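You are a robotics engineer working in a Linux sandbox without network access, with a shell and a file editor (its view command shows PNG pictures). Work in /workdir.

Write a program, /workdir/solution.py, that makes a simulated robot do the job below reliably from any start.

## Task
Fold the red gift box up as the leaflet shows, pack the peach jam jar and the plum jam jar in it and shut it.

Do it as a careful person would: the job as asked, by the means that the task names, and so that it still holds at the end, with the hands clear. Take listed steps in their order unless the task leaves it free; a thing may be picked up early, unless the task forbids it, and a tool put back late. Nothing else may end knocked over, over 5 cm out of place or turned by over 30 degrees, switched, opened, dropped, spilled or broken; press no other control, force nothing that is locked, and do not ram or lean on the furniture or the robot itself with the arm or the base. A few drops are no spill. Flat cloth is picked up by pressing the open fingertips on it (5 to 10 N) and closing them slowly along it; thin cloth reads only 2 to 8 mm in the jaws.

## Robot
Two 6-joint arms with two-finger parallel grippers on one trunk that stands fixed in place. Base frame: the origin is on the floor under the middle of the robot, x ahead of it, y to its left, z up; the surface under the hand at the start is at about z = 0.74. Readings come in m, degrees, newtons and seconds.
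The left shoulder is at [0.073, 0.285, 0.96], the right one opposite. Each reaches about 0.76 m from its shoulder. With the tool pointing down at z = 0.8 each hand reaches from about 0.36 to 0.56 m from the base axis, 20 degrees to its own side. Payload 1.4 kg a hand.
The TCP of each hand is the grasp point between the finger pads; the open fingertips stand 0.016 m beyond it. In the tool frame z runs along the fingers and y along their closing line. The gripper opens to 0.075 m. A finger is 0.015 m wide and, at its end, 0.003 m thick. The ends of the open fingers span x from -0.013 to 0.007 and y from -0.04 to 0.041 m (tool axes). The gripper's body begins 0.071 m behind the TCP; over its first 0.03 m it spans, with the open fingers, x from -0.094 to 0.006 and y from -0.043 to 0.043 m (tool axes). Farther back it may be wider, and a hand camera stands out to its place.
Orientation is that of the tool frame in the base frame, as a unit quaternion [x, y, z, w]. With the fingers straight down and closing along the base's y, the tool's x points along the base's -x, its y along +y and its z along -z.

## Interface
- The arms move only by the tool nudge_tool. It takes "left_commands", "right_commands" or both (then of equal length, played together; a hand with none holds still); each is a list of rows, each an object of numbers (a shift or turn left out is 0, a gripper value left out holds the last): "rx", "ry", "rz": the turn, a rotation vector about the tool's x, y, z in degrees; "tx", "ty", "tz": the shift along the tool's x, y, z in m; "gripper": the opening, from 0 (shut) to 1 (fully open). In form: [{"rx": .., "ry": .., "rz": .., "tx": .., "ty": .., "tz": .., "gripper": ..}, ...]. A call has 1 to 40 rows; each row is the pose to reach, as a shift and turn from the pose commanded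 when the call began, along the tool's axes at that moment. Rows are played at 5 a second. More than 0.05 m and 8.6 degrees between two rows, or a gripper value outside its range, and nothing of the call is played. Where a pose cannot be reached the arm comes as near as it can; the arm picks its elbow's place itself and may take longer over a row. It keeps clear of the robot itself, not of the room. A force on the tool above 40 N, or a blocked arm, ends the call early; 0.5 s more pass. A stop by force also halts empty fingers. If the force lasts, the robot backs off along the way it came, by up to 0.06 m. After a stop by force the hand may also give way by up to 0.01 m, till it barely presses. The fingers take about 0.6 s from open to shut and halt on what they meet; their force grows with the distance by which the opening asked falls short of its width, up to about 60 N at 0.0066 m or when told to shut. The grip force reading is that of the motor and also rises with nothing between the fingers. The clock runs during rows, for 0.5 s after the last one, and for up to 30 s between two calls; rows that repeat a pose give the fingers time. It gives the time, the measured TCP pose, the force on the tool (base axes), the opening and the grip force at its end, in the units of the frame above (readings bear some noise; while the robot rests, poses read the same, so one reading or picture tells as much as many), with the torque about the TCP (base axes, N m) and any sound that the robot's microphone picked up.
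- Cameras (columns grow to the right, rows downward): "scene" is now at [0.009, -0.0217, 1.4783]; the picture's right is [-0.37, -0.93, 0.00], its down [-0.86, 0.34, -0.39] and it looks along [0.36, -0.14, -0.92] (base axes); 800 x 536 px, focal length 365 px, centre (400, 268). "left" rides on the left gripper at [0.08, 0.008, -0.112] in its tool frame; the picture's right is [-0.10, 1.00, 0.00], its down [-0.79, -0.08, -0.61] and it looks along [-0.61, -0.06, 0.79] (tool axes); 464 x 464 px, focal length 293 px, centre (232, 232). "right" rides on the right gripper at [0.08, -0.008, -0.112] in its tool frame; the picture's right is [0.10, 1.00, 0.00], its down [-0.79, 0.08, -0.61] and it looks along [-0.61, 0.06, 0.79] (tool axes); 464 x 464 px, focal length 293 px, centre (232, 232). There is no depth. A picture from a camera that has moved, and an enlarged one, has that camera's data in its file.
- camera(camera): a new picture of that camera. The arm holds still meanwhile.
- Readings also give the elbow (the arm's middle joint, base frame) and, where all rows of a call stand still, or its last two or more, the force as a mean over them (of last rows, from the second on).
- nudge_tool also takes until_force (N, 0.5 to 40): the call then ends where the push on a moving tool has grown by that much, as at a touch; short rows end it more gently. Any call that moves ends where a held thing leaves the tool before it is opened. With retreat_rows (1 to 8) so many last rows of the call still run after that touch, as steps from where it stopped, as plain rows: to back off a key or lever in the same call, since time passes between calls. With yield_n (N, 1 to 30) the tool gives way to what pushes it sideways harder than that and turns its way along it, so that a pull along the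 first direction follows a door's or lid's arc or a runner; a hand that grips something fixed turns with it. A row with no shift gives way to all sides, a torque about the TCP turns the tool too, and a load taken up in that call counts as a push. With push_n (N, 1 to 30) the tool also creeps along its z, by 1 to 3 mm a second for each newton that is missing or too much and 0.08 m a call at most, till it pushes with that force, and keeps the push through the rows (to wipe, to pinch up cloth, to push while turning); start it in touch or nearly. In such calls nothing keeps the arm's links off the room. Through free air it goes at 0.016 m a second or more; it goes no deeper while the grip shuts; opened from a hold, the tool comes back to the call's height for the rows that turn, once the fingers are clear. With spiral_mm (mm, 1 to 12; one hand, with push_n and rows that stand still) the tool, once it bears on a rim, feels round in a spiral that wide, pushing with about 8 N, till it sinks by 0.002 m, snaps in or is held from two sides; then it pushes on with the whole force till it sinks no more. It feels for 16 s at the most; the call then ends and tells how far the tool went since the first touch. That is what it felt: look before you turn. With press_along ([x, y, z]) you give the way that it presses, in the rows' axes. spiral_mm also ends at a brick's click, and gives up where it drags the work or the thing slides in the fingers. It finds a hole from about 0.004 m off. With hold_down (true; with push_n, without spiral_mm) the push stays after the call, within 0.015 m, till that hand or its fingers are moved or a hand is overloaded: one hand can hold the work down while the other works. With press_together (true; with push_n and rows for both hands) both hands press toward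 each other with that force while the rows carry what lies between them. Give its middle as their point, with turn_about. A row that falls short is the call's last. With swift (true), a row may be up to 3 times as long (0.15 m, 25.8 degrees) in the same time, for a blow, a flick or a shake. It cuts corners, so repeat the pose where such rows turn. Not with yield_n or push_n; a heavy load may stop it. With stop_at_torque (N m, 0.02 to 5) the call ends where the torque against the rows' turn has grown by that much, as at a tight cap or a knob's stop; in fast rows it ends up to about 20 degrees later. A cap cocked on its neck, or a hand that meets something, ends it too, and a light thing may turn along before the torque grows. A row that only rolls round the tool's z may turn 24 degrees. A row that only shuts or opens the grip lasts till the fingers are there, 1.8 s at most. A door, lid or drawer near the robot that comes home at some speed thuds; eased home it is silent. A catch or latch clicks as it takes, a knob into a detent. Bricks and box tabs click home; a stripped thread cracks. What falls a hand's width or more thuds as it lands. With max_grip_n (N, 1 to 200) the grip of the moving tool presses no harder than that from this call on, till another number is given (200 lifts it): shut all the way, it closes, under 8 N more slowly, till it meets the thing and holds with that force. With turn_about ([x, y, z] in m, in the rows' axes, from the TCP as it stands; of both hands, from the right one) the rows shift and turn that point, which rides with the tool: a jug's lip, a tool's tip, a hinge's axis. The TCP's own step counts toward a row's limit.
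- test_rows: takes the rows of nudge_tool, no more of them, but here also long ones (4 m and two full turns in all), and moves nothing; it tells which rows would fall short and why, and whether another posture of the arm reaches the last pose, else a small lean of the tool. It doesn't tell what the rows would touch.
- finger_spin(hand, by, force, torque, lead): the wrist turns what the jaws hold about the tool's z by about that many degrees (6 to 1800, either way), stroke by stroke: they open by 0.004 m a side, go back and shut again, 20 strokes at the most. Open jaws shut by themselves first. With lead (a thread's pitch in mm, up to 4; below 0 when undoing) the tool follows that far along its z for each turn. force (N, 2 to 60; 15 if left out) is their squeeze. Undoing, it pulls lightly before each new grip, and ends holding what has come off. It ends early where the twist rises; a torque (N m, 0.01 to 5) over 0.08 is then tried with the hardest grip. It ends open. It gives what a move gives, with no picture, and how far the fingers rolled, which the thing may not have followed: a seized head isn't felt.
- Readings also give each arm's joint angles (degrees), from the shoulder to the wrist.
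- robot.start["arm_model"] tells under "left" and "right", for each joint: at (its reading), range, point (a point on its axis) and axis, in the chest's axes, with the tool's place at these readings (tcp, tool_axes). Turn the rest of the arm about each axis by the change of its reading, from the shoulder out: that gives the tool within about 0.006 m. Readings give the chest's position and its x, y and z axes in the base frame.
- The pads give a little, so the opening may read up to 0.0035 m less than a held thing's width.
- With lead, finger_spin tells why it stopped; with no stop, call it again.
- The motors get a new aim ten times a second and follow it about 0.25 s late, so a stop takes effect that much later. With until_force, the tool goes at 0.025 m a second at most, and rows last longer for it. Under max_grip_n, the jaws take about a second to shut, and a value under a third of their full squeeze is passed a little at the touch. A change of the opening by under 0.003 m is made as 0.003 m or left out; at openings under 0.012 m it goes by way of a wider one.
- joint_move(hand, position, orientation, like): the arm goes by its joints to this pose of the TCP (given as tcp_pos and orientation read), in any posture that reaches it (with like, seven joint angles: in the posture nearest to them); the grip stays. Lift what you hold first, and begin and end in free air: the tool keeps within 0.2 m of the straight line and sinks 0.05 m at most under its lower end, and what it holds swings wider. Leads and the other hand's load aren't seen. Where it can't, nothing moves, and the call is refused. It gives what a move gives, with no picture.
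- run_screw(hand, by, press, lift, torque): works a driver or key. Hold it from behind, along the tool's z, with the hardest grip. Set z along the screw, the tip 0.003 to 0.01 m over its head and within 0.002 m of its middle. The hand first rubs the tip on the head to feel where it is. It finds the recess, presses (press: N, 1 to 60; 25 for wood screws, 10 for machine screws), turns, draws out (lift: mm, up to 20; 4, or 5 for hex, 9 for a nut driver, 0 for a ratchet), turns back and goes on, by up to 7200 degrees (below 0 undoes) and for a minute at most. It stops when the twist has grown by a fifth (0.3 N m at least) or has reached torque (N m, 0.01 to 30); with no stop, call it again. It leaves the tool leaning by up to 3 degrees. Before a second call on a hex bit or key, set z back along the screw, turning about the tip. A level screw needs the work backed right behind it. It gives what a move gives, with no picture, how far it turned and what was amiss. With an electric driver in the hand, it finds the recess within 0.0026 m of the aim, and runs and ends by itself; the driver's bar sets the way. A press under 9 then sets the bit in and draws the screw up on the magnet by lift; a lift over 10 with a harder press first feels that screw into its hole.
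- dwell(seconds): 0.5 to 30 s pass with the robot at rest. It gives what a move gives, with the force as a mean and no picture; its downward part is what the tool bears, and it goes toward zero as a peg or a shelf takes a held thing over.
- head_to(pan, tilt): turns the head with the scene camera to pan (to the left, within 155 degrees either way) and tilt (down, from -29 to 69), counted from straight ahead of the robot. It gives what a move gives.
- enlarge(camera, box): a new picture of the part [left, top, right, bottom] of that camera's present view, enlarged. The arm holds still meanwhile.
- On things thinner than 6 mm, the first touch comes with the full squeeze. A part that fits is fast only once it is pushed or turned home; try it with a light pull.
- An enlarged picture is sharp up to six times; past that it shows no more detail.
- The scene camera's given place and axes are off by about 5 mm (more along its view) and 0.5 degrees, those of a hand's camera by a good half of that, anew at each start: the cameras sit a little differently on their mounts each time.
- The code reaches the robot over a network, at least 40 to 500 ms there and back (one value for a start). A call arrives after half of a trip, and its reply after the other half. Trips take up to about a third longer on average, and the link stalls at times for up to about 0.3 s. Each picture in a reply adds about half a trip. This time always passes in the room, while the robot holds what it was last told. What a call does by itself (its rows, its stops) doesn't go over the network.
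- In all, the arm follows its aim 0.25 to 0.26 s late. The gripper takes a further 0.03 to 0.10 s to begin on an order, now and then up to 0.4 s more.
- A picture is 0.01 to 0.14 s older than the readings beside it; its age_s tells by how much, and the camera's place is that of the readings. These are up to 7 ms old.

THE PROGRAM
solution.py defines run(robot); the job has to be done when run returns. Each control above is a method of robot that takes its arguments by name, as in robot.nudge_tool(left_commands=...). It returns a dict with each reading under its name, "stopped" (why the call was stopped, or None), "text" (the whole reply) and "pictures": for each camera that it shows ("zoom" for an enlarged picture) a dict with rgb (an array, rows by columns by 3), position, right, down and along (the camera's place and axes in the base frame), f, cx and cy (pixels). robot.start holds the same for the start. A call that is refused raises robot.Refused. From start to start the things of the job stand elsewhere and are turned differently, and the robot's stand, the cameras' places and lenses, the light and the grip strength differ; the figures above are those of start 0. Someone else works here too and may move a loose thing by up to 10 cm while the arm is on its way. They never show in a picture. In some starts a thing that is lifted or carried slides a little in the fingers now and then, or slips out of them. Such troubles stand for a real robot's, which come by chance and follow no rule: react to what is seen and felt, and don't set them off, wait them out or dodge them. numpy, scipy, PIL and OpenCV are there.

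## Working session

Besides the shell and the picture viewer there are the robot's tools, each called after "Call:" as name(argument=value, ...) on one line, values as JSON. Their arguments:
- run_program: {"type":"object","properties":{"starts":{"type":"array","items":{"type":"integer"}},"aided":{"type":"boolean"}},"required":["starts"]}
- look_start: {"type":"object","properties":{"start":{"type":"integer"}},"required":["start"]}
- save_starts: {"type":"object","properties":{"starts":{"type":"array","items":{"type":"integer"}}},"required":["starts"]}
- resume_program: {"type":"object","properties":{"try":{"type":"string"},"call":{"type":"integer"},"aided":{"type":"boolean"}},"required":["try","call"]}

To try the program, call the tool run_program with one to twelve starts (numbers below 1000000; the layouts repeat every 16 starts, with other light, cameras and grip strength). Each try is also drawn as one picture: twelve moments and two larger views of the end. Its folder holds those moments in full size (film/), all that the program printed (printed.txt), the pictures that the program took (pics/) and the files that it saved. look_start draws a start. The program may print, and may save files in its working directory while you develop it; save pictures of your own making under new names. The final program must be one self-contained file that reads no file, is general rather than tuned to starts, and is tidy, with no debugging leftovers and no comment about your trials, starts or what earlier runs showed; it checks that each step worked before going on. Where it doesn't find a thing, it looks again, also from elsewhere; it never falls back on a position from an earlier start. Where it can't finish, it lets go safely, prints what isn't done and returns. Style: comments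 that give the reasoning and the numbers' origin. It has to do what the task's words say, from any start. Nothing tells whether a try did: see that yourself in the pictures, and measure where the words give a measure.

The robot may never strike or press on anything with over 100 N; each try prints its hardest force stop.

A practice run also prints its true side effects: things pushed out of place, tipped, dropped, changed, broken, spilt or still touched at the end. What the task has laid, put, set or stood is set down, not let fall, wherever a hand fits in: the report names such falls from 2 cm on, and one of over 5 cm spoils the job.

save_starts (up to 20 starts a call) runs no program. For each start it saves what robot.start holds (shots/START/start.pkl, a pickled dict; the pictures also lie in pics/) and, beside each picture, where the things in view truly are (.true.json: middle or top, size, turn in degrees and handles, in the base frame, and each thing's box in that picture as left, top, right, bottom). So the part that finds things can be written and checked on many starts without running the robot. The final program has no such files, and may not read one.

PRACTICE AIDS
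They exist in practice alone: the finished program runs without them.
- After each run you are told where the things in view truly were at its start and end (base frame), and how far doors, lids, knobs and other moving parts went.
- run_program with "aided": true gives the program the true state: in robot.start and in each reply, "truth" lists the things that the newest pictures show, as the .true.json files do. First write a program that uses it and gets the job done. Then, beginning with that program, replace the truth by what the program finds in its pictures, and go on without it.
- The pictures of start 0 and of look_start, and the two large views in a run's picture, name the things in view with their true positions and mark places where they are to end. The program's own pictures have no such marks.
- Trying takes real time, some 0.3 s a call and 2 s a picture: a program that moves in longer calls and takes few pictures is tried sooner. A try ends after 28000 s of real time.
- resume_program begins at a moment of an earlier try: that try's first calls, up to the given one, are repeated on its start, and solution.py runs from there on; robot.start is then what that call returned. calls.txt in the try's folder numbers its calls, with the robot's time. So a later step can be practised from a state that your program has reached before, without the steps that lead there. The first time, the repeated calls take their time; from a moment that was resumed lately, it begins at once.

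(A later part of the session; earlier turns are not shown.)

```bash
cd /workdir; cat dev/lib2.py
```

```text
import numpy as np, pickle, time
from scipy.spatial.transform import Rotation as Rot
np.set_printoptions(precision=1, suppress=True, linewidth=200)
X,Y,Z=np.eye(3)
def turn(axis,deg):
    a=np.asarray(axis,float); c,s=np.cos(np.radians(deg)),np.sin(np.radians(deg))
    return c*np.eye(3)+s*np.array([[0,-a[2],a[1]],[a[2],0,-a[0]],[-a[1],a[0],0]])+(1-c)*np.outer(a,a)
def unit(v): v=np.array(v,float); return v/np.linalg.norm(v)
def logR(R): return np.degrees(Rot.from_matrix(R).as_rotvec())
def expR(w): return Rot.from_rotvec(np.radians(w)).as_matrix()
def sind(a): return np.sin(np.radians(a))
def cosd(a): return np.cos(np.radians(a))
def frame(z,x=None,y=None):
    z=unit(z)
    if x is not None: x=unit(x-z*(z@x)); y=np.cross(z,x)
    else: y=unit(y-z*(z@y)); x=np.cross(y,z)
    return np.c_[x,y,z]
DOWN=np.diag([-1.,1,-1]); TIP=16.
SIDE={'left':-1,'right':1}
FLANGE=np.array([[0,0,1.],[0,1,0],[-1,0,0]]); WRIST_TO_TIP=np.array([44,0,166.4+TIP])
LO=np.array([-148,-88,2,-88,2,-118.]); HI=np.array([173,118,175,88,178,118.])
KP=np.array([80,80,80,10,10,10.])
def chain(hand,q):
    s=SIDE[hand]; P=[];A=[]; p=np.array([60,-300*s,960.]); R=np.eye(3)
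    for a,(ax,q0,nxt) in zip(q,((s*Z,0,(20,0,0)),(Y,0,(0,0,264)),(Y,-90,(245,0,60)),(Y,0,(73.9,0,0)),(-s*Z,-90,(0,0,0)),(s*X,0,(0,0,0)))):
        P.append(p); A.append(R@ax); R=R@turn(ax,a+q0); p=p+R@nxt
    R=R@FLANGE
    return p+R@WRIST_TO_TIP,R,np.array(P),np.array(A)
def ik(hand,p,R):
    s=SIDE[hand]; W=p-R@WRIST_TO_TIP-np.array([60,-300*s,960.])
    az=np.arctan2(W[1],W[0]); c,n=np.cos(az),np.sin(az)
    M=np.array([[c,n,0],[-n,c,0],[0,0,1]])@R@FLANGE.T
    psi=np.arcsin(np.clip(M[1,0],-1,1)); phi=np.arctan2(-M[2,0],M[0,0]); rho=np.arctan2(-M[1,2],M[1,1])
    r=np.hypot(W[0],W[1])-20-73.9*np.cos(phi); h=W[2]+73.9*np.sin(phi); d=np.hypot(r,h)
    a,b=264,np.hypot(245,60)
    if d>a+b-2: return None
    q2=np.pi/2-np.arctan2(h,r)-np.arccos(np.clip((a*a+d*d-b*b)/(2*a*d),-1,1))
    q4=np.pi-np.arccos(np.clip((a*a+b*b-d*d)/(2*a*b),-1,1))+np.arctan2(60,245)
    return np.degrees([s*az,q2,q4,phi-q2-q4+np.pi/2,np.pi/2-s*psi,s*rho])
def margin(hand,p,R):
    q=ik(hand,p,R)
    return -99 if q is None else min((q-LO).min(),(HI-q).min())
def weight_torque(p,R,P,A):
    com=np.array([(P[1]+P[2])/2,(P[2]+P[3])/2,(P[3]+P[4])/2,P[4],P[4]+R[:,2]*60]); m=np.array([1.2,.9,.4,.35,.7])
    return np.array([np.cross((m[max(j-1,0):,None]*(com[max(j-1,0):]-P[j])).sum(0),-9.81*Z)@A[j] for j in range(6)])/1000
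HAND=np.array([(0,0,-8,8),(-12,0,-28,20),(-25,0,-52,34),(-69,24,-84,30),(-69,-24,-84,30),(-19,24,-84,30),(-19,-24,-84,30),(-44,0,-115,34),(-44,0,-145,38),(10,0,-128,12),(45,0,-132,12),(90,0,-135,24)])
def balls(hand,w):
    p,R,P,A=chain(hand,ik(hand,w.p,w.R)); f=np.linspace(0,1,6)[:,None]
    c=np.vstack([p+HAND[:,:3]@R.T,P[4],P[3]+(P[2]-P[3])*f,P[2]+(P[1]-P[2])*f[1:],P[4]+np.cross(P[4]-P[3],A[3])*.96])
    return c,np.r_[HAND[:,3],52,52,48,45,45,55,65,55,45,45,45,45,38]
def clearance(l,r):
    (a,ra),(b,rb)=balls('left',l),balls('right',r)
    return (np.linalg.norm(a[:,None]-b,axis=2)-ra[:,None]-rb).min()
FLEX=np.array([.05,.05,.12,.7,.3,0])
CAL={2:{'right':[-.8,-.35,-.2,1.1,-.29,2.1],'left':[.54,-.6,-.1,-.3,2.03,2.33]},13:{'right':[-.33,-.2,-.7,.75,.75,.58],'left':[.3,-2.3,2,-3.63,-.33,-1.53]}}
LOG=open('log.txt','w')
def log(*a): print(*a,file=LOG); LOG.flush()
REC=[]; DRY=False; T0=time.time()
class Unfit(Exception): pass
REHEARSE=False
class Pose:
    def __init__(s,p,R,g=0,F=(0,0,0),at=(0,0,0)): s.p,s.R,s.g,s.F,s.at=np.array(p,float),R,g,np.array(F,float),np.array(at,float)
    def but(s,dp=0,g=None,F=None): return Pose(s.p+dp,s.R,s.g if g is None else g,s.F if F is None else F,s.at)
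    def towards(s,o,f): return Pose(s.p+(o.p-s.p)*f,s.R@expR(logR(s.R.T@o.R)*f),s.g+(o.g-s.g)*f,s.F+(o.F-s.F)*f,s.at+(o.at-s.at)*f)
class Arm:
    def __init__(s,st,name,cal):
        s.name=name; s.dq=np.array(cal); s.read(st); s.sync(); s.aim.g=s.width
    def error(s,q,F=np.zeros(3),at=np.zeros(3)):
        p,R,P,A=chain(s.name,q); push=(np.cross(A,p+R@at-P)@F)/1000
        return s.dq+FLEX*(weight_torque(p,R,P,A)-push),push
    def read(s,st):
        n=s.name; R=Rot.from_quat(st[n+'_orientation']).as_matrix(); p=np.array(st[n+'_tcp_pos'])*1000+R[:,2]*TIP
        s.raw=(p,R); s.q=ik(n,p,R); s.F=np.array(st[n+'_wrist_force']); s.M=np.array(st[n+'_wrist_torque']); s.width=st[n+'_grip_width']*1000
        s.p,s.R=chain(n,s.q+s.error(s.q,*((s.aim.F,s.aim.at) if hasattr(s,'aim') else ()))[0])[:2]
    def sync(s):
        s.cmd=s.raw; s.aim=Pose(s.p,s.R,s.aim.g if hasattr(s,'aim') else 0)
    def command(s,w):
        q=ik(s.name,w.p,w.R)
        if q is None: raise Unfit(f'out of reach {s.name} {w.p}')
        e,push=s.error(q,w.F,w.at); q=q-e+np.degrees(push/KP)
        return chain(s.name,q)[:2]
    def rows(s,wps,step,deg):
        out=[]; a=s.aim; c=s.cmd
        for w in wps:
            c1=s.command(w); step,deg=(50,15) if REHEARSE else (step,deg); n=int(max(1,np.ceil(np.linalg.norm(c1[0]-c[0])/step),np.ceil(np.linalg.norm(logR(c[1].T@c1[1]))/deg)))
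            for i in range(1,n+1): m=a.towards(w,i/n); out.append((m,s.command(m)))
            a,c=w,c1
        return out
    def enc(s,rows):
        o=[]; p0,R0=s.cmd
        for w,(p,R) in rows:
            t=R0.T@(p-R[:,2]*TIP-p0+R0[:,2]*TIP)/1000; r=logR(R0.T@R)
            o.append(dict(zip(('tx','ty','tz','rx','ry','rz','gripper'),map(float,(*t,*r,np.clip(w.g/75,0,1))))))
        return o
    def swing(s,w,frm=None):
        a=frm or s.aim; q0=ik(s.name,a.p,a.R); q1=ik(s.name,w.p,w.R); n=int(np.abs(q1-q0).max()/4)+1
        return [Pose(*chain(s.name,q0+(q1-q0)*i/n)[:2],w.g) for i in range(1,n+1)]
PARK={'left':Pose([270,470,955],turn(Z,20)@DOWN),'right':Pose([270,-470,955],turn(Z,-20)@DOWN)}
SHORT={'right front ear':'fearR','left front ear':'fearL','right back ear':'bearR','left back ear':'bearL','front wall':'front','back wall':'back','lid':'lid','tuck flap':'tuck','tuck':'tuck',
  'right outer wall':'outerR','left outer wall':'outerL','right wall top':'topR','left wall top':'topL','right inner wall':'innerR','left inner wall':'innerL','right lid wing':'wingR','left lid wing':'wingL'}
class Bot:
    def __init__(s,robot,start=2):
        import os; start=int(os.getcwd().split('start')[-1]) if 'start' in os.getcwd() else 13 if any(t['name']=='peach jam jar' and t['centre'][0]<.44 for t in robot.start.get('truth',[])) else start; log('cal',start,os.getcwd())
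        s.r=robot; s.a={n:Arm(robot.start,n,CAL[start][n]) for n in ('left','right')}; s.last=robot.start; s.T={}; s.ang={}; s.up(robot.start)
        s.scene=robot.start['pictures'].get('scene')
    def up(s,r):
        s.fresh=set()
        for t in r.get('truth',[]):
            k=t['name'].replace('red gift box ',''); s.T[k]=t
            if 'now' in t: k=SHORT.get(k,k); s.ang[k]=t['now']; s.fresh.add(k)
    def box(s):
        b=s.T['red gift box']; h=s.T.get('back wall'); s.Rb=turn(Z,b['yaw']); s.cb=np.array(b['centre'])*1000; s.cb[2]=740
        s.U,s.V=s.Rb[:,0],s.Rb[:,1]; s.cb[:2]+=0
    def B(s,u,v,z): return s.cb+s.Rb@np.array([u,v,z])
    def move(s,step=20,deg=6,left=None,right=None,**kw):
        R={n:s.a[n].rows(w,step,deg) for n,w in (('left',left),('right',right)) if w}
        N=max(len(v) for v in R.values())
        for i in range(N):
            C={n:Pose(*(R[n][min(i,len(R[n])-1)][1] if n in R else s.a[n].cmd)) for n in SIDE}
            W={n:R[n][min(i,len(R[n])-1)][0] if n in R else s.a[n].aim for n in SIDE}
            for n in R:
                if margin(n,C[n].p,C[n].R)<(4 if REHEARSE else 0): raise Unfit(f'margin {n} {ik(n,C[n].p,C[n].R)} {s.Rb.T@(W[n].p-s.cb)}')
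                c,r=balls(n,C[n]); k=np.r_[0:14,-1]
                if (np.hypot(np.maximum(c[k,0]-158,0),np.maximum(c[k,2]-888,0))-.8*r[k]).min()<(0 if REHEARSE else -10): raise Unfit(f'body {n} {W[n].p}')
            gap=min(clearance(W['left'],W['right']),clearance(C['left'],C['right']))
            if gap<(0 if REHEARSE else -12): raise Unfit(f'arms would meet {gap:.0f}')
        if DRY:
            for n in R: a=s.a[n]; a.aim,a.cmd=R[n][-1]; a.p,a.R=a.aim.p.copy(),a.aim.R
            return s.last
        for n in R: R[n]+=[R[n][-1]]*(N-len(R[n]))
        for i in range(0,N,40):
            r=s.r.nudge_tool(**{n+'_commands':s.a[n].enc(v[i:i+40]) for n,v in R.items()},**kw)
            s.last=r; s.up(r)
            for n,v in R.items(): s.a[n].aim,s.a[n].cmd=v[i:i+40][-1]
            for n,a in s.a.items(): a.read(r)
            for n in R: a=s.a[n]; REC.append((n,ik(n,*a.cmd),a.q,a.F,a.M,a.aim.F))
            extra=[l for l in r['text'].split('\n') if not l.startswith(('left_','right_','chest','head','t:','left joints','right joints','stops so far'))]
            if extra: log('  TEXT',extra)
            if 'out of reach' in r['text']: raise RuntimeError('fell short')
            if r['stopped']:
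                if 'until_force' not in kw: raise RuntimeError('stopped')
                for n in R: s.a[n].sync()
                break
        return r
    def fit(s,fn,options):
        global DRY,REHEARSE
        for o in options:
            saved={n:dict(a.__dict__) for n,a in s.a.items()}; was=DRY; DRY=REHEARSE=True
            try: fn(*o); why=None
            except Unfit as e: why=e
            DRY,REHEARSE=was,False
            for n,a in s.a.items(): a.__dict__.update(saved[n])
            if not why: log('FIT',o); return fn(*o)
            if DRY: log('   no',o,why)
        raise RuntimeError(f'nothing fits: {why}')
    def go(s,n,w,**k): return s.move(**{n:w},**k)
    def angles(s): return ' '.join(f'{k}={s.ang[k]:.0f}' for k in sorted(s.fresh) if abs(s.ang[k])>.6)
    def show(s,n,tag=''):
        if DRY: return
        a=s.a[n]; b=s.T['red gift box']; L=s.Rb.T
        log(tag,n[0],'t%.0f/%.0f'%(s.last['t'],time.time()-T0),'tip',L@(a.p-s.cb),'err',L@(a.p-a.aim.p),'F',L@a.F,'w%.0f'%a.width,'|',s.angles(),'| box',(L@(np.array(b['centre'])*1000-s.cb))[:2].round(0),b['yaw'],b['tilt'])
    def look(s,cam='scene'):
        if REHEARSE: return
        r=s.r.camera(camera=cam); s.up(r)
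        if cam=='scene': s.scene=r['pictures']['scene']
        return r['pictures'][cam]
    def zoom(s,P,half):
        if REHEARSE: return
        c=s.scene; d=np.array(P)/1000-c['position']; z=d@c['along']
        x=d@c['right']/z*c['f']+c['cx']; y=d@c['down']/z*c['f']+c['cy']; h=half/1000/z*c['f']
        r=s.r.enlarge(camera='scene',box=[int(max(0,x-h*1.49)),int(max(0,y-h)),int(min(800,x+h*1.49)),int(min(536,y+h))]); s.up(r)
        return r['pictures']['zoom']
    def park(s,*names):
        names=[n for n in names or SIDE if np.linalg.norm(s.a[n].aim.p-PARK[n].p)>1]
        if not names: return
        s.move(**{n:s.a[n].swing(PARK[n]) for n in names},step=45,deg=8)
    def resync(s,n):
        a=s.a[n]; p,R=a.cmd
        if DRY: return
        q=ik(n,p,R); r=s.r.joint_move(hand=n,position=((p-R[:,2]*TIP)/1000).tolist(),orientation=Rot.from_matrix(R).as_quat().tolist(),like=[*q[:2],0,*q[2:]])
        s.last=r; a.read(r); log('resync',n,a.p-a.aim.p,r['t'])
    def begin(s):
        s.park(); s.resync('left'); s.resync('right'); s.r.head_to(pan=0,tilt=60); s.look(); s.box()
    def reach(s,n,w,high=80):
        a=s.a[n]; up=a.aim.but(Z*max(0,740+high-a.aim.p[2]),F=(0,0,0)); top=w.but(Z*max(0,740+high-w.p[2]))
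        s.go(n,[up,top,w],step=40,deg=8)
    def touch(s,n,w,F=1.5):
        """w: pose with the tip on the surface"""
        a=s.a[n]; s.go(n,[w.but(Z*5)],step=5); s.go(n,[w.but(-Z*2,F=-Z*F)],step=2); s.show(n,'touch')
        return a.p[2]
    def hold(s,n,u,v,R,F=10,g=0):
        w=Pose(s.B(u,v,3),R,g); s.reach(n,w.but(Z*15)); z=s.touch(n,w); w.p=s.a[n].p.copy()
        s.go(n,[w.but(F=-Z*F)],step=6); s.show(n,'hold')
def feasible(b,n,W):
    if min(margin(n,w.p,w.R) for w in W)<6: return False
    if DRY: return True
    return 'every row' in b.r.test_rows(**{n+'_commands':b.a[n].enc([(w,b.a[n].command(w)) for w in W])})['text']

def brace(b,n,u,v,F=10,lean=32,g=40,az=40):
    out=turn(Z,-az*SIDE[n])@(-Y*SIDE[n]); R=turn(np.cross(Z,out),lean)@frame(-Z,x=out)
    w=Pose(b.B(u,v,3+5.5*sind(lean)),R,g); b.reach(n,w.but(Z*25),90); b.go(n,[w.but(Z*5),w.but(-Z*1,F=-Z*2),w.but(F=-Z*F)],step=6); b.show(n,'brace')
def off(b,n,up=90):
    a=b.a[n]; b.go(n,[a.aim.but(F=(0,0,0)),a.aim.but(Z*20,F=(0,0,0)),a.aim.but(Z*up,F=(0,0,0))],step=25)

def hand(b,lean=0,pitch=0,roll=0):
    """lean toward +u, pitch toward the robot, roll of the camera toward +u"""
    return turn(b.V,lean)@turn(b.U,pitch)@turn(Z,roll)@frame(-Z,x=-b.V)
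def span(b,n,H,o,r,R0,top,N=18,t0=-4):
    ax=np.cross(o,Z); a=b.a[n]; sy=np.sign(R0[:,1]@o); w=r+5; low=Z*5.5*abs(R0[2,0])
    def at(P,side,t,w,F=0,share=1):
        R=turn(ax,t)@R0; y=R[:,1]*sy
        return Pose(P-y*side*(w/2+3*(side<0))+low,R,w,-Z*F,(0,sy*side*w/2*share,0))
    E=H+o*r-Z*1.5
    b.reach(n,at(E+o*6+Z*20,1,-7,w),75)
    b.go(n,[at(E+o*6+Z*2,1,-7,w),at(E+o*6-Z,1,-7,w,1.),at(E-o*14-Z,1,-7,w,1.)],step=6)
    for i in range(3):
        short=(a.p+a.R[:,1]*sy*w/2-E)@o+1.5
        if short<1: break
        b.go(n,[a.aim.but(-o*(short+2))],step=4)
    E=a.p+a.R[:,1]*sy*w/2-low; E[2]=740; A=E-o*r+Z*3
    b.go(n,[at(A-o*8,-1,t0,w,3,0),at(A-o*8,-1,t0,w,N,.6)]+[at(A,-1,t0,r-3,N,.6)]*3+[at(A,-1,0,r-3,N),at(A,-1,top,r-3,N)],step=8,deg=4); b.show(n,'span %.1f'%(0 if DRY else b.last[n+'_grip_force']))
    b.go(n,[at(A,-1,top,r+8,N),at(A,-1,top,r+8),a.aim.but(-a.aim.R[:,2]*40,r+8,(0,0,0))],step=20)
def flatten(b,n,H,o,r,th0,pitch=12):
    ax=np.cross(o,Z); a=b.a[n]; R0=frame(-Z,x=-b.V)
    def at(th,lean=30,deep=0,gap=0,down=0):
        R=turn(ax,-lean)@turn(b.U,pitch)@R0; f=turn(ax,-lean)@-Z; fn=np.cross(ax,f)
        e=o*cosd(th)+Z*sind(th); nrm=np.cross(ax,e); E=H+e*r-nrm*1.5
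        p=E+f*deep+fn*(3+deep*.1+gap) if th<90-lean else E-e*deep-nrm*(gap+3*abs(nrm@fn))
        p=p-f*1.1; p[2]=max(p[2],741.5)
        return Pose(p,R,0,-Z*down)
    w=at(th0,30,14,14); b.reach(n,w.but(Z*25),90)
    b.go(n,[w,at(th0,30,14)]+[at(th,30,16) for th in np.arange(th0+10,171,10)]+[at(174,30,14,down=6)]*2,step=10); b.show(n,'flat')
    b.go(n,[at(th,30,14,4) for th in np.arange(170,69,-20)]); b.go(n,[a.aim.but(Z*60)],step=30); b.show(n,'rest')
def crank(b,hands,k,a0,h0,ph0,ph1,th0=0,grip=45,soft=20,top=94):
    def at(n,th,g=0,up=0,F=0):
        H=b.B(89*SIDE[n],56.5*k,1.5); e=k*b.V*cosd(th)+Z*sind(th); m=-k*b.V*sind(th)+Z*cosd(th)
        R=hand(b,0,ph0+k*min(th-th0,abs(ph1-ph0))); f=-Z*cosd(15)-k*b.V*sind(15)*(len(hands)>1)
        return Pose(H+e*a0+m*h0+R@(7,0,18-up),R,g,f*F,(-7,0,-18))
    def go(f,**kw): b.move(**{n:f(n) for n in hands},**kw)
    for n in hands: b.reach(n,at(n,th0,26,50),110)
    go(lambda n:[at(n,th0,26)],step=12); go(lambda n:[at(n,th0)]*3,max_grip_n=grip); b.show(n,'pinched %.1f'%(0 if DRY else b.last[n+'_grip_force']))
    th1=min(top,th0+abs(ph1-ph0))
    for T in np.array_split(np.linspace(th0,th1,10)[1:],2):
        go(lambda n:[at(n,th,F=3) for th in T]); b.show(n,f'rigid {T[-1]:.0f}')
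    if th1<top:
        for T in np.array_split(np.linspace(th1,top,12),3):
            go(lambda n:[at(n,th,F=11) for th in T],max_grip_n=soft); b.show(n,f'spin {T[-1]:.0f} %.1f'%(0 if DRY else b.last[n+'_grip_force']))
    go(lambda n:[at(n,top,F=13)]); b.show(n,'down')
def unpinch(b,*hands,g=26,back=60):
    b.move(**{n:[b.a[n].aim.but(F=b.a[n].aim.F*.5)] for n in hands}); b.move(**{n:[b.a[n].aim.but(g=g,F=(0,0,0))]*2+[b.a[n].aim.but(-b.a[n].aim.R[:,2]*back,g,(0,0,0))] for n in hands},max_grip_n=200)
def pin(b,n,tilt,F,share,up=0,w=62):
    s=SIDE[n]; R=hand(b,0,tilt,90*s); y=R[:,1]*np.sign(R[:,1]@b.V)
    return Pose(b.B(89.5*s,-w/2-1.5,66+up)+y*(w/2+1.5),R,w,-Z*F,-R.T@y*w/2*share)
def ear(b,k,s):
    name=('bear' if k>0 else 'fear')+'LR'[s>0]; n,m=('right','left') if s>0 else ('left','right')
    for i in range(3):
        b.fit(lambda n,p,t:span(b,n,b.B(90*s,85*k,1.5),b.U*s,52,hand(b,0,p),t,t0=-4-i),[(h,p,t) for t in (32,26,20) for p in (0,8,-8,16,24) for h in (n,m)])
        b.park(); b.look(); b.box()
        if DRY or b.ang.get(name,9)>5: break
    brace(b,m,-30*s,88*k); b.box()
    b.fit(lambda p:flatten(b,n,b.B(90*s,85*k,1.5),b.U*s,52,b.ang.get(name,10),p),[(0,),(8,),(-8,),(16,),(-16,)]); off(b,m); b.park(); b.look(); b.box()
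def trim(b,n,tol=1.,mask=(1,1,1)):
    a=b.a[n]; goal=a.aim.p.copy()
    for i in range(3):
        e=(goal-a.p)*mask
        if np.linalg.norm(e)<tol: break
        b.go(n,[a.aim.but(e)],step=5)
    return a.aim.p-goal
def roll(b,n,pitch,v=-5):
    s=SIDE[n]; a=b.a[n]
    def tipB(u,z,lam,g,F=0):
        R=hand(b,lam*s,pitch); y=R[:,1]*np.sign(R[:,1]@b.U*s)
        return Pose(b.B(u*s,v,z)+y*(g/2+1.5),R,g,-Z*F)
    def on(al,be,lam,g,rho=48):
        t=al+be; return tipB(93.3+70*cosd(al)+rho*cosd(t)+3.5*sind(t),1.5+70*sind(al)+rho*sind(t)-3.5*cosd(t),lam,g)
    def tipA(z,lam,g,u=96): 
        return tipB(u-(g+1.5)*cosd(lam),z+(g+1.5)*sind(lam),lam,g)
    w=tipB(246,7,35,0); b.reach(n,w.but(Z*25),90); b.go(n,[w,tipB(215,7,35,0)],step=8); b.show(n,'under')
    for k,p in enumerate([(15,22,35,0),(30,30,35,0),(45,40,35,10),(55,55,30,35),(62,75,27,48),(70,90,25,48),(80,95,25,48),(90,92,25,48)]):
        b.go(n,[on(*p)],step=8); b.show(n,f'roll {p[:2]}')
    b.zoom(b.B(70*s,0,40),110)
    for p in [(55,12,48),(50,0,48),(35,0,48),(25,0,36),(20,0,22),(18,0,12),(18,0,0)]:
        b.go(n,[tipA(*p)]*2,step=8,max_grip_n=40); b.show(n,f'down {p} %.0f'%(0 if DRY else b.last[n+'_grip_force']))
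    b.zoom(b.B(70*s,0,40),110)
    b.go(n,[tipA(18,0,30,105)]*2,max_grip_n=200); b.go(n,[a.aim.but(-a.aim.R[:,2]*80)]); b.show(n,'rolled')
```

```bash
cd /workdir; cat dev/e16.py; cat dev/dry.py; cat dev/model.py
```

```text
def run(robot):
    b=Bot(robot); b.begin()
    for k in (1,-1):
        for s in (1,-1): ear(b,k,s)
    for n in SIDE:
        s=SIDE[n]; b.fit(lambda p:span(b,n,b.B(168.1*s,0,1.5),b.U*s,65.5,hand(b,0,p),40),[(0,),(8,),(16,),(24,)]); b.park(n); b.look(); b.box(); b.show(n,'inner')
    def back(p0,p1): crank(b,SIDE,1,28,38,p0,p1); b.zoom(b.B(0,30,30),140); unpinch(b,*SIDE)
    b.fit(back,[(p,42) for p in (-10,0,8,16)]); b.park(); b.look(); b.box(); b.show('left','end')
import sys,pickle,json,os,collections,numpy as np
src=open('/workdir/solution.py').read(); os.chdir('/tmp'); G={}; exec(compile(src,'solution.py','exec'),G); G['DRY']=True
st=pickle.load(open('/workdir/shots/2/start.pkl','rb')); st['truth']=json.load(open('/workdir/shots/2/pics/000_scene.true.json'))['things']
if len(sys.argv)>1:
    x,y,a=map(float,sys.argv[1:4]); st['truth'][0].update(centre=[x/1000,y/1000,.741],yaw=a)
class R:
    start=st
    def __getattr__(s,k): return lambda **kw: dict(st,truth=[],pictures=collections.defaultdict(lambda:st['pictures']['scene']))
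try: G['run'](R())
except Exception as e: print('Error',repr(e))
print(open('/tmp/log.txt').read())
import numpy as np, cv2
from scipy.spatial.transform import Rotation as Rot
X,Y,Z=np.eye(3)
def turn(axis,deg): return Rot.from_rotvec(np.radians(deg)*np.asarray(axis,float)).as_matrix()
CARD=3.0
def mirrored(half): return half+[(-u,v) for u,v in half[::-1]]
def panel_table():
    ear=[(90,59.5),(138,59.5),(142,63.5),(142,106.5),(117.3,120.7),(90,122.3)]
    P=[('floor',None,(0,0),X,mirrored([(93.3,-56.5),(93.3,56.5)])),
       ('front','floor',(0,-56.5),-X,mirrored([(90,-56.5),(90,-124.4),(11,-124.4),(9.3,-119),(5.5,-115),(0.1,-113.3)])),
       ('back','floor',(0,56.5),X,mirrored([(90,56.5),(90,124.6)])),
       ('lid','back',(0,124.6),X,mirrored([(82.3,124.6),(82.3,234.3)])),
       ('tuck','lid',(0,234.3),X,mirrored([(77.2,234.3),(77.2,275),(75.9,282.4),(70.8,290),(63.9,294.8),(55.8,296.5)]))]
    for s,t in ((1,'R'),(-1,'L')):
        m=lambda pts,k=1:[(s*u,k*v) for u,v in pts]
        P+=[('fear'+t,'front',(90*s,0),-s*Y,m(ear,-1)),('bear'+t,'back',(90*s,0),-s*Y,m(ear)),
            ('outer'+t,'floor',(93.3*s,0),-s*Y,m([(93.3,-58.3),(161.3,-58.3),(161.3,58.3),(93.3,58.3)])),
            ('top'+t,'outer'+t,(161.3*s,0),-s*Y,m([(161.3,-54),(168.1,-53.7),(168.1,53.7),(161.3,54)])),
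            ('inner'+t,'top'+t,(168.1*s,0),-s*Y,m([(168.1,-53.7),(233.6,-50.6),(233.6,50.6),(168.1,53.7)])),
            ('wing'+t,'lid',(82*s,0),-s*Y,m([(82,127.2),(91,128.3),(100,131.5),(108.5,136.8),(121,147),(131.5,160),(140.6,173.2),(140.6,207.2),(82,228)]))]
    return P
PANELS=panel_table(); NAMES=[p[0] for p in PANELS]; IDX={n:i for i,n in enumerate(NAMES)}; NP=len(PANELS)
PARENT=[IDX.get(p[1]) for p in PANELS]
HINGE=np.array([(*p[2],CARD/2) for p in PANELS]); AXIS=np.array([p[3] for p in PANELS])
CARRIES=np.eye(NP,dtype=bool)
for i in range(1,NP): CARRIES[:,i]|=CARRIES[:,PARENT[i]]
SLOTS=[[(s*84.2,k*18),(s*88.6,k*18),(s*88.6,k*41),(s*84.2,k*41)] for s in (1,-1) for k in (1,-1)]
MAP0=np.array([250,140]); MAPS=2
def panel_map():
    M=np.full((450*MAPS,500*MAPS),255,np.uint8)
    for i,p in enumerate(PANELS): cv2.fillPoly(M,[np.round((np.array(p[4])+MAP0)*MAPS*8).astype(np.int32)],i,shift=3)
    return M
MAP=panel_map()
def which_panel(uv):
    ij=np.clip(np.round((uv+MAP0)*MAPS),0,[MAP.shape[1]-1,MAP.shape[0]-1]).astype(int)
    return MAP[ij[...,1],ij[...,0]]
def edge_samples(step=4):
    S=[]
    for i,poly,hole in [(i,p[4],False) for i,p in enumerate(PANELS)]+[(0,s,True) for s in SLOTS]:
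        poly=np.array(poly,float); nxt=np.roll(poly,-1,0)
        ccw=np.sign(np.sum(poly[:,0]*nxt[:,1]-poly[:,1]*nxt[:,0]))*(-1 if hole else 1)
        for a,b in zip(poly,nxt):
            L=np.linalg.norm(b-a)
            if L<4: continue
            t=(b-a)/L; n=ccw*np.array([t[1],-t[0]]); k=max(1,int(L/step))
            for f in (np.arange(k)+.5)/k:
                q=a+(b-a)*f; other=which_panel(q+n*.8)
                joined=not hole and other!=255 and other!=i and (PARENT[other]==i or PARENT[i]==other)
                S.append((i,*q,*t,*n,max(i,other) if joined else 0))
    S=np.array(S); z=np.zeros(len(S))
    return S[:,0].astype(int),np.c_[S[:,1:3],z+CARD/2],np.c_[S[:,3:5],z],np.c_[S[:,5:7],z],S[:,7].astype(int)
E_PANEL,E_POINT,E_ALONG,E_OUT,E_FOLD=edge_samples()
def frames(pose,ang):
    """pose=(x,y,yaw); returns R,t taking flat blank coordinates to the base frame"""
    R=np.zeros((NP,3,3)); t=np.zeros((NP,3)); R[0]=turn(Z,pose[2]); t[0]=(pose[0],pose[1],pose[3] if len(pose)>3 else 740)
    r=Rot.from_rotvec(AXIS*np.radians(ang)[:,None]).as_matrix()
    for i in range(1,NP):
        j=PARENT[i]; R[i]=R[j]@r[i]; t[i]=t[j]+R[j]@(HINGE[i]-r[i]@HINGE[i])
    return R,t
def hits(R,t,eye,P):
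    """for each panel and each ray eye->P: fraction of the ray at which it is hit, inf if not"""
    e=np.einsum('kji,kj->ki',R,eye-t); d=np.einsum('kji,nj->kni',R,P-eye)
    face=np.where(e[:,2]>CARD/2,CARD,0)
    with np.errstate(all='ignore'): f=(face-e[:,2])[:,None]/d[...,2]
    f=np.nan_to_num(f,nan=-1,posinf=-1,neginf=-1)
    uv=e[:,None,:2]+f[...,None]*d[...,:2]
    return np.where((which_panel(uv)==np.arange(NP)[:,None])&(f>0),f,np.inf)
class View:
    def __init__(s,pic):
        s.rgb=np.ascontiguousarray(pic['rgb']); s.f,s.c=pic['f'],np.array([pic['cx'],pic['cy']])-.5
        s.eye=np.array(pic['position'])*1000; s.R=Rot.from_matrix(np.c_[pic['right'],pic['down'],pic['along']]).as_matrix()
        g=cv2.GaussianBlur(s.rgb.astype('f4'),(0,0),.6)
        s.red=(g[...,0]-g[...,1])/(g[...,0]+g[...,1]+12); s.h,s.w=s.red.shape; s.g=g
    def project(s,P):
        q=(P-s.eye)@s.R; z=np.maximum(q[...,2:],1e-3)
        return q[...,:2]/z*s.f+s.c,q[...,2]
    def ray(s,px): return np.concatenate([(px-s.c)/s.f,np.ones(px.shape[:-1]+(1,))],-1)@s.R.T
    def sample(s,img,px): return cv2.remap(img,px[...,0].astype('f4'),px[...,1].astype('f4'),cv2.INTER_LINEAR,borderMode=cv2.BORDER_REPLICATE)
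def visible_edges(v,R,t):
    Rn=R[E_PANEL]; mid=np.einsum('nij,nj->ni',Rn,E_POINT)+t[E_PANEL]; nrm=Rn[:,:,2]
    out=np.einsum('nij,nj->ni',Rn,E_OUT); along=np.einsum('nij,nj->ni',Rn,E_ALONG)
    to=v.eye-mid; to/=np.linalg.norm(to,axis=1)[:,None]; facing=(to*nrm).sum(1)
    P=mid+nrm*np.sign(facing)[:,None]*CARD/2
    px,z=v.project(P); d=v.project(P+along)[0]-px; n=np.c_[d[:,1],-d[:,0]]/np.maximum(np.linalg.norm(d,axis=1),1e-9)[:,None]
    n*=np.sign(((v.project(P+out)[0]-px)*n).sum(1))[:,None]
    ok=(z>40)&(px>3).all(1)&(px[:,0]<v.w-4)&(px[:,1]<v.h-4)&(np.abs(facing)>.12)
    i=np.flatnonzero(ok)
    ok[i]=hits(R,t,v.eye,(P-out*1.)[i]).min(0)>1-2/z[i]
    i=np.flatnonzero(ok)
    bare=np.isinf(hits(R,t,v.eye,v.eye+v.ray(px[i]+n[i]*3)*z[i,None]).min(0))
    strip=((to*out).sum(1)*CARD*v.f/z>1.5)&(E_FOLD==0)
    ok[i]=bare|strip[i]
    return np.flatnonzero(ok),P[ok],px[ok],n[ok],z[ok]
def find_edges(v,px,n,reach):
    k=np.arange(-reach-2,reach+3); line=px[:,None]+n[:,None]*k[:,None]
    p=v.sample(v.red,line); drop=p[:,:-2]-p[:,2:]
    good=(drop[:,1:-1]>=drop[:,:-2])&(drop[:,1:-1]>drop[:,2:])&(drop[:,1:-1]>.07)&(p[:,:-4]>.27)
    out=v.sample(v.g,line)[:,4:]; 
    cost=np.where(good,np.abs(k[2:-2]),np.inf); j=cost.argmin(1); r=np.arange(len(j))
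    a,b,c=drop[r,j],drop[r,j+1],drop[r,j+2]
    return k[j+2]+np.clip(.5*(a-c)/np.minimum(a-2*b+c,-1e-6),-.5,.5),np.isfinite(cost[r,j])
def gradient(v,P,px,n,z):
    """px of edge motion along n per mm of point motion"""
    return (np.c_[n*v.f,-((px-v.c)*n).sum(1)]/z[:,None])@v.R.T
def draw(v,R,t,scale=1):
    im=cv2.resize(v.rgb,None,fx=scale,fy=scale,interpolation=cv2.INTER_CUBIC); i,P,px,n,z=visible_edges(v,R,t)
    d,ok=find_edges(v,px,n,3)
    for p,o in zip(px,ok): cv2.circle(im,tuple(np.round(((p+.5)*scale-.5)*16).astype(int).tolist()),16,(0,255,0) if o else (0,120,255),-1,shift=4)
    return im[...,::-1]
```

Call:
run_program(starts=[2,13], aided=true)

```text
start 2: the program crashed; ended at 272 s after 100 calls; force stops 0; side effects: jam box is still touched; jam box left front ear is still touched; jam box right back ear is still touched; picture: runs/036_start2/film.png
truly, at the start (base frame, m): red gift box middle [0.408, -0.059, 0.741], turned -94.0 degrees; peach jam jar middle [0.488, 0.273, 0.761], turned -65.0 degrees; red gift box inside top [0.412, -0.059, 0.743], turned -94.0 degrees; plum jam jar middle [0.243, -0.339, 0.761], turned -74.0 degrees; red gift box right front ear middle [0.312, -0.168, 0.741], turned to -0.0 degrees (shut 90.0, open 0.0); red gift box right wall top middle [0.397, -0.223, 0.741], turned to 0.0 degrees (shut 90.0, open 0.0); red gift box right inner wall middle [0.395, -0.26, 0.741], turned to 0.0 degrees (shut 90.0, open 0.0); red gift box right outer wall middle [0.4, -0.186, 0.741], turned to -0.0 degrees (shut 90.0, open 0.0); red gift box right back ear middle [0.489, -0.179, 0.741], turned to 0.0 degrees (shut 90.0, open 0.0); red gift box front wall middle [0.318, -0.053, 0.741], turned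 to 0.0 degrees (shut 90.0, open 0.0); red gift box back wall middle [0.498, -0.064, 0.741], turned to -0.0 degrees (shut 90.0, open 0.0); red gift box right lid wing middle [0.58, -0.177, 0.741], turned to 0.0 degrees (shut 90.0, open 0.0); red gift box left front ear middle [0.326, 0.062, 0.741], turned to -0.0 degrees (shut 90.0, open 0.0); red gift box lid middle [0.587, -0.07, 0.741], turned to -0.0 degrees (shut 90.0, open 0.0); red gift box left outer wall middle [0.416, 0.069, 0.741], turned to -0.0 degrees (shut 90.0, open 0.0); red gift box left back ear middle [0.504, 0.051, 0.741], turned to 0.0 degrees (shut 90.0, open 0.0)
truly, at the end (base frame, m): red gift box middle [0.407, -0.027, 0.743], turned -97.0 degrees; peach jam jar middle [0.488, 0.273, 0.761], turned -65.0 degrees; red gift box inside top [0.411, -0.027, 0.745], turned -97.0 degrees; plum jam jar middle [0.243, -0.339, 0.761], turned -74.0 degrees; red gift box right back ear middle [0.468, -0.126, 0.783], turned to 88.1 degrees (shut 90.0, open 0.0); red gift box left outer wall middle [0.422, 0.1, 0.743], turned to 0.0 degrees (shut 90.0, open 0.0); red gift box left back ear middle [0.504, 0.077, 0.763], turned to 6.5 degrees (shut 90.0, open 0.0); red gift box left wall top middle [0.427, 0.137, 0.743], turned to -0.3 degrees (shut 90.0, open 0.0); red gift box right outer wall middle [0.391, -0.153, 0.743], turned to 0.2 degrees (shut 90.0, open 0.0); red gift box back wall middle [0.493, -0.037, 0.761], turned to 26.8 degrees (shut 90.0, open 0.0); red gift box right lid wing middle [0.557, -0.153, 0.804], turned to 0.1 degrees (shut 90.0, open 0.0); red gift box right wall top middle [0.387, -0.19, 0.743], turned to -0.5 degrees (shut 90.0, open 0.0); red gift box left inner wall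 middle [0.431, 0.173, 0.743], turned to 0.3 degrees (shut 90.0, open 0.0); red gift box left front ear middle [0.329, 0.067, 0.766], turned to 103.6 degrees (shut 90.0, open 0.0); red gift box right inner wall middle [0.382, -0.227, 0.744], turned to 0.5 degrees (shut 90.0, open 0.0); red gift box lid middle [0.57, -0.047, 0.804], turned to -0.1 degrees (shut 90.0, open 0.0)
truly, parts that move: red gift box right front ear turns from 90 (shut) to 0 (open) degrees: -0 at the start, -0 to 0.1 on the way, 0.1 at the end; red gift box right wall top turns from 90 (shut) to 0 (open) degrees: 0 at the start, -0.5 to 0 on the way, -0.5 at the end; red gift box right inner wall turns from 90 (shut) to 0 (open) degrees: 0 at the start, 0 to 0.5 on the way, 0.5 at the end; red gift box right outer wall turns from 90 (shut) to 0 (open) degrees: -0 at the start, -0 to 0.2 on the way, 0.2 at the end; red gift box right back ear turns from 90 (shut) to 0 (open) degrees: 0 at the start, 0 to 172 on the way, 88.1 at the end; red gift box front wall turns from 90 (shut) to 0 (open) degrees: 0 at the start, 0 to 0.1 on the way, 0.1 at the end; red gift box back wall turns from 90 (shut) to 0 (open) degrees: -0 at the start, -0 to 27.4 on the way, 26.8 at the end; red gift box right lid wing turns from 90 (shut) to 0 (open) degrees: 0 at the start, 0 to 0.1 on the way, 0.1 at the end
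Traceback (most recent call last):
  File "solution.py", line 294, in run
    b.fit(back,[(p,42) for p in (-10,0,8,16)]); b.park(); b.look(); b.box(); b.show('left','end')
    ~~~~~^^^^^^^^^^^^^^^^^^^^^^^^^^^^^^^^^^^^^
  File "solution.py", line 153, in fit
    if not why: log('FIT',o); return fn(*o)
                                     ~~^^^^
  File "solution.py", line 293, in back
    def back(p0,p1): crank(b,SIDE,1,28,38,p0,p1); b.zoom(b.B(0,30,30),140); unpinch(b,*SIDE)
                     ~~~~~^^^^^^^^^^^^^^^^^^^^^^
  File "solution.py", line 248, in crank
    go(lambda n:[at(n,top,F=13)]); b.show(n,'down')
    ~~^^^^^^^^^^^^^^^^^^^^^^^^^^^
  File "solution.py", line 239, in go
    def go(f,**kw): b.move(**{n:f(n) for n in hands},**kw)
                    ~~~~~~^^^^^^^^^^^^^^^^^^^^^^^^^^^^^^^^
  File "solution.py", line 141, in move
    if 'until_force' not in kw: raise RuntimeError('stopped')
                                ^^^^^^^^^^^^^^^^^^^^^^^^^^^^^
RuntimeError: stopped

start 13: the program crashed; ended at 285 s after 100 calls; force stops 0; side effects: jam box is still touched; jam box right back ear is still touched; picture: runs/036_start13/film.png
truly, at the start (base frame, m): red gift box middle [0.393, 0.063, 0.741], turned -83.0 degrees; peach jam jar middle [0.379, 0.373, 0.761], turned 123.0 degrees; red gift box inside top [0.397, 0.063, 0.743], turned -83.0 degrees; plum jam jar middle [0.475, -0.242, 0.761], turned 105.0 degrees; red gift box left outer wall middle [0.378, 0.19, 0.741], turned to -0.0 degrees (shut 90.0, open 0.0); red gift box left wall top middle [0.374, 0.227, 0.741], turned to 0.0 degrees (shut 90.0, open 0.0); red gift box left front ear middle [0.291, 0.167, 0.741], turned to -0.0 degrees (shut 90.0, open 0.0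); red gift box left inner wall middle [0.37, 0.263, 0.741], turned to 0.0 degrees (shut 90.0, open 0.0); red gift box left back ear middle [0.468, 0.188, 0.741], turned to 0.0 degrees (shut 90.0, open 0.0); red gift box front wall middle [0.303, 0.053, 0.741], turned to 0.0 degrees (shut 90.0, open 0.0); red gift box back wall middle [0.483, 0.073, 0.741], turned to -0.0 degrees (shut 90.0, open 0.0); red gift box left lid wing middle [0.559, 0.19, 0.741], turned to 0.0 degrees (shut 90.0, open 0.0); red gift box right front ear middle [0.318, -0.062, 0.741], turned to -0.0 degrees (shut 90.0, open 0.0); red gift box lid middle [0.571, 0.084, 0.741], turned to -0.0 degrees (shut 90.0, open 0.0); red gift box right outer wall middle [0.408, -0.064, 0.741], turned to -0.0 degrees (shut 90.0, open 0.0); red gift box right back ear middle [0.495, -0.041, 0.741], turned to 0.0 degrees (shut 90.0, open 0.0)
truly, at the end (base frame, m): red gift box middle [0.38, 0.073, 0.743], turned -86.0 degrees; peach jam jar middle [0.379, 0.373, 0.761], turned 123.0 degrees; red gift box inside top [0.384, 0.073, 0.745], turned -86.0 degrees; red gift box right back ear middle [0.461, -0.012, 0.781], turned to 87.2 degrees (shut 90.0, open 0.0); red gift box left outer wall middle [0.37, 0.2, 0.743], turned to 0.0 degrees (shut 90.0, open 0.0); red gift box left back ear middle [0.456, 0.194, 0.759], turned to 0.0 degrees (shut 90.0, open 0.0); red gift box left wall top middle [0.367, 0.237, 0.743], turned to -0.3 degrees (shut 90.0, open 0.0); red gift box right outer wall middle [0.389, -0.054, 0.743], turned to 0.0 degrees (shut 90.0, open 0.0); red gift box back wall middle [0.467, 0.079, 0.759], turned to 24.2 degrees (shut 90.0, open 0.0); red gift box right wall top middle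 [0.392, -0.092, 0.743], turned to -0.2 degrees (shut 90.0, open 0.0); red gift box right lid wing middle [0.554, -0.021, 0.798], turned to 0.1 degrees (shut 90.0, open 0.0); red gift box left front ear middle [0.284, 0.155, 0.767], turned to 92.7 degrees (shut 90.0, open 0.0); red gift box left inner wall middle [0.364, 0.274, 0.743], turned to 0.4 degrees (shut 90.0, open 0.0); red gift box right inner wall middle [0.395, -0.128, 0.743], turned to 0.2 degrees (shut 90.0, open 0.0); red gift box lid middle [0.546, 0.085, 0.798], turned to -0.0 degrees (shut 90.0, open 0.0); red gift box front wall middle [0.29, 0.066, 0.741], turned to 1.5 degrees (shut 90.0, open 0.0)
truly, parts that move: red gift box left outer wall turns from 90 (shut) to 0 (open) degrees: -0 at the start, -0 to 0.1 on the way, 0 at the end; red gift box left wall top turns from 90 (shut) to 0 (open) degrees: 0 at the start, -0.4 to 0 on the way, -0.3 at the end; red gift box left front ear turns from 90 (shut) to 0 (open) degrees: -0 at the start, -0 to 172 on the way, 92.7 at the end; red gift box left inner wall turns from 90 (shut) to 0 (open) degrees: 0 at the start, 0 to 0.5 on the way, 0.4 at the end; red gift box left back ear turns from 90 (shut) to 0 (open) degrees: 0 at the start, 0 to 0 on the way, 0 at the end; red gift box front wall turns from 90 (shut) to 0 (open) degrees: 0 at the start, 0 to 1.5 on the way, 1.5 at the end; red gift box back wall turns from 90 (shut) to 0 (open) degrees: -0 at the start, -0 to 25.2 on the way, 24.2 at the end; red gift box left lid wing turns from 90 (shut) to 0 (open) degrees: 0 at the start, 0 to 0.1 on the way, 0.1 at the end
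Traceback (most recent call last):
  File "solution.py", line 294, in run
    b.fit(back,[(p,42) for p in (-10,0,8,16)]); b.park(); b.look(); b.box(); b.show('left','end')
    ~~~~~^^^^^^^^^^^^^^^^^^^^^^^^^^^^^^^^^^^^^
  File "solution.py", line 153, in fit
    if not why: log('FIT',o); return fn(*o)
                                     ~~^^^^
  File "solution.py", line 293, in back
    def back(p0,p1): crank(b,SIDE,1,28,38,p0,p1); b.zoom(b.B(0,30,30),140); unpinch(b,*SIDE)
                     ~~~~~^^^^^^^^^^^^^^^^^^^^^^
  File "solution.py", line 247, in crank
    go(lambda n:[at(n,th,F=11) for th in T],max_grip_n=soft); b.show(n,f'spin {T[-1]:.0f} %.1f'%(0 if DRY else b.last[n+'_grip_force']))
    ~~^^^^^^^^^^^^^^^^^^^^^^^^^^^^^^^^^^^^^^^^^^^^^^^^^^^^^^
  File "solution.py", line 239, in go
    def go(f,**kw): b.move(**{n:f(n) for n in hands},**kw)
                    ~~~~~~^^^^^^^^^^^^^^^^^^^^^^^^^^^^^^^^
  File "solution.py", line 141, in move
    if 'until_force' not in kw: raise RuntimeError('stopped')
                                ^^^^^^^^^^^^^^^^^^^^^^^^^^^^^
RuntimeError: stopped
```

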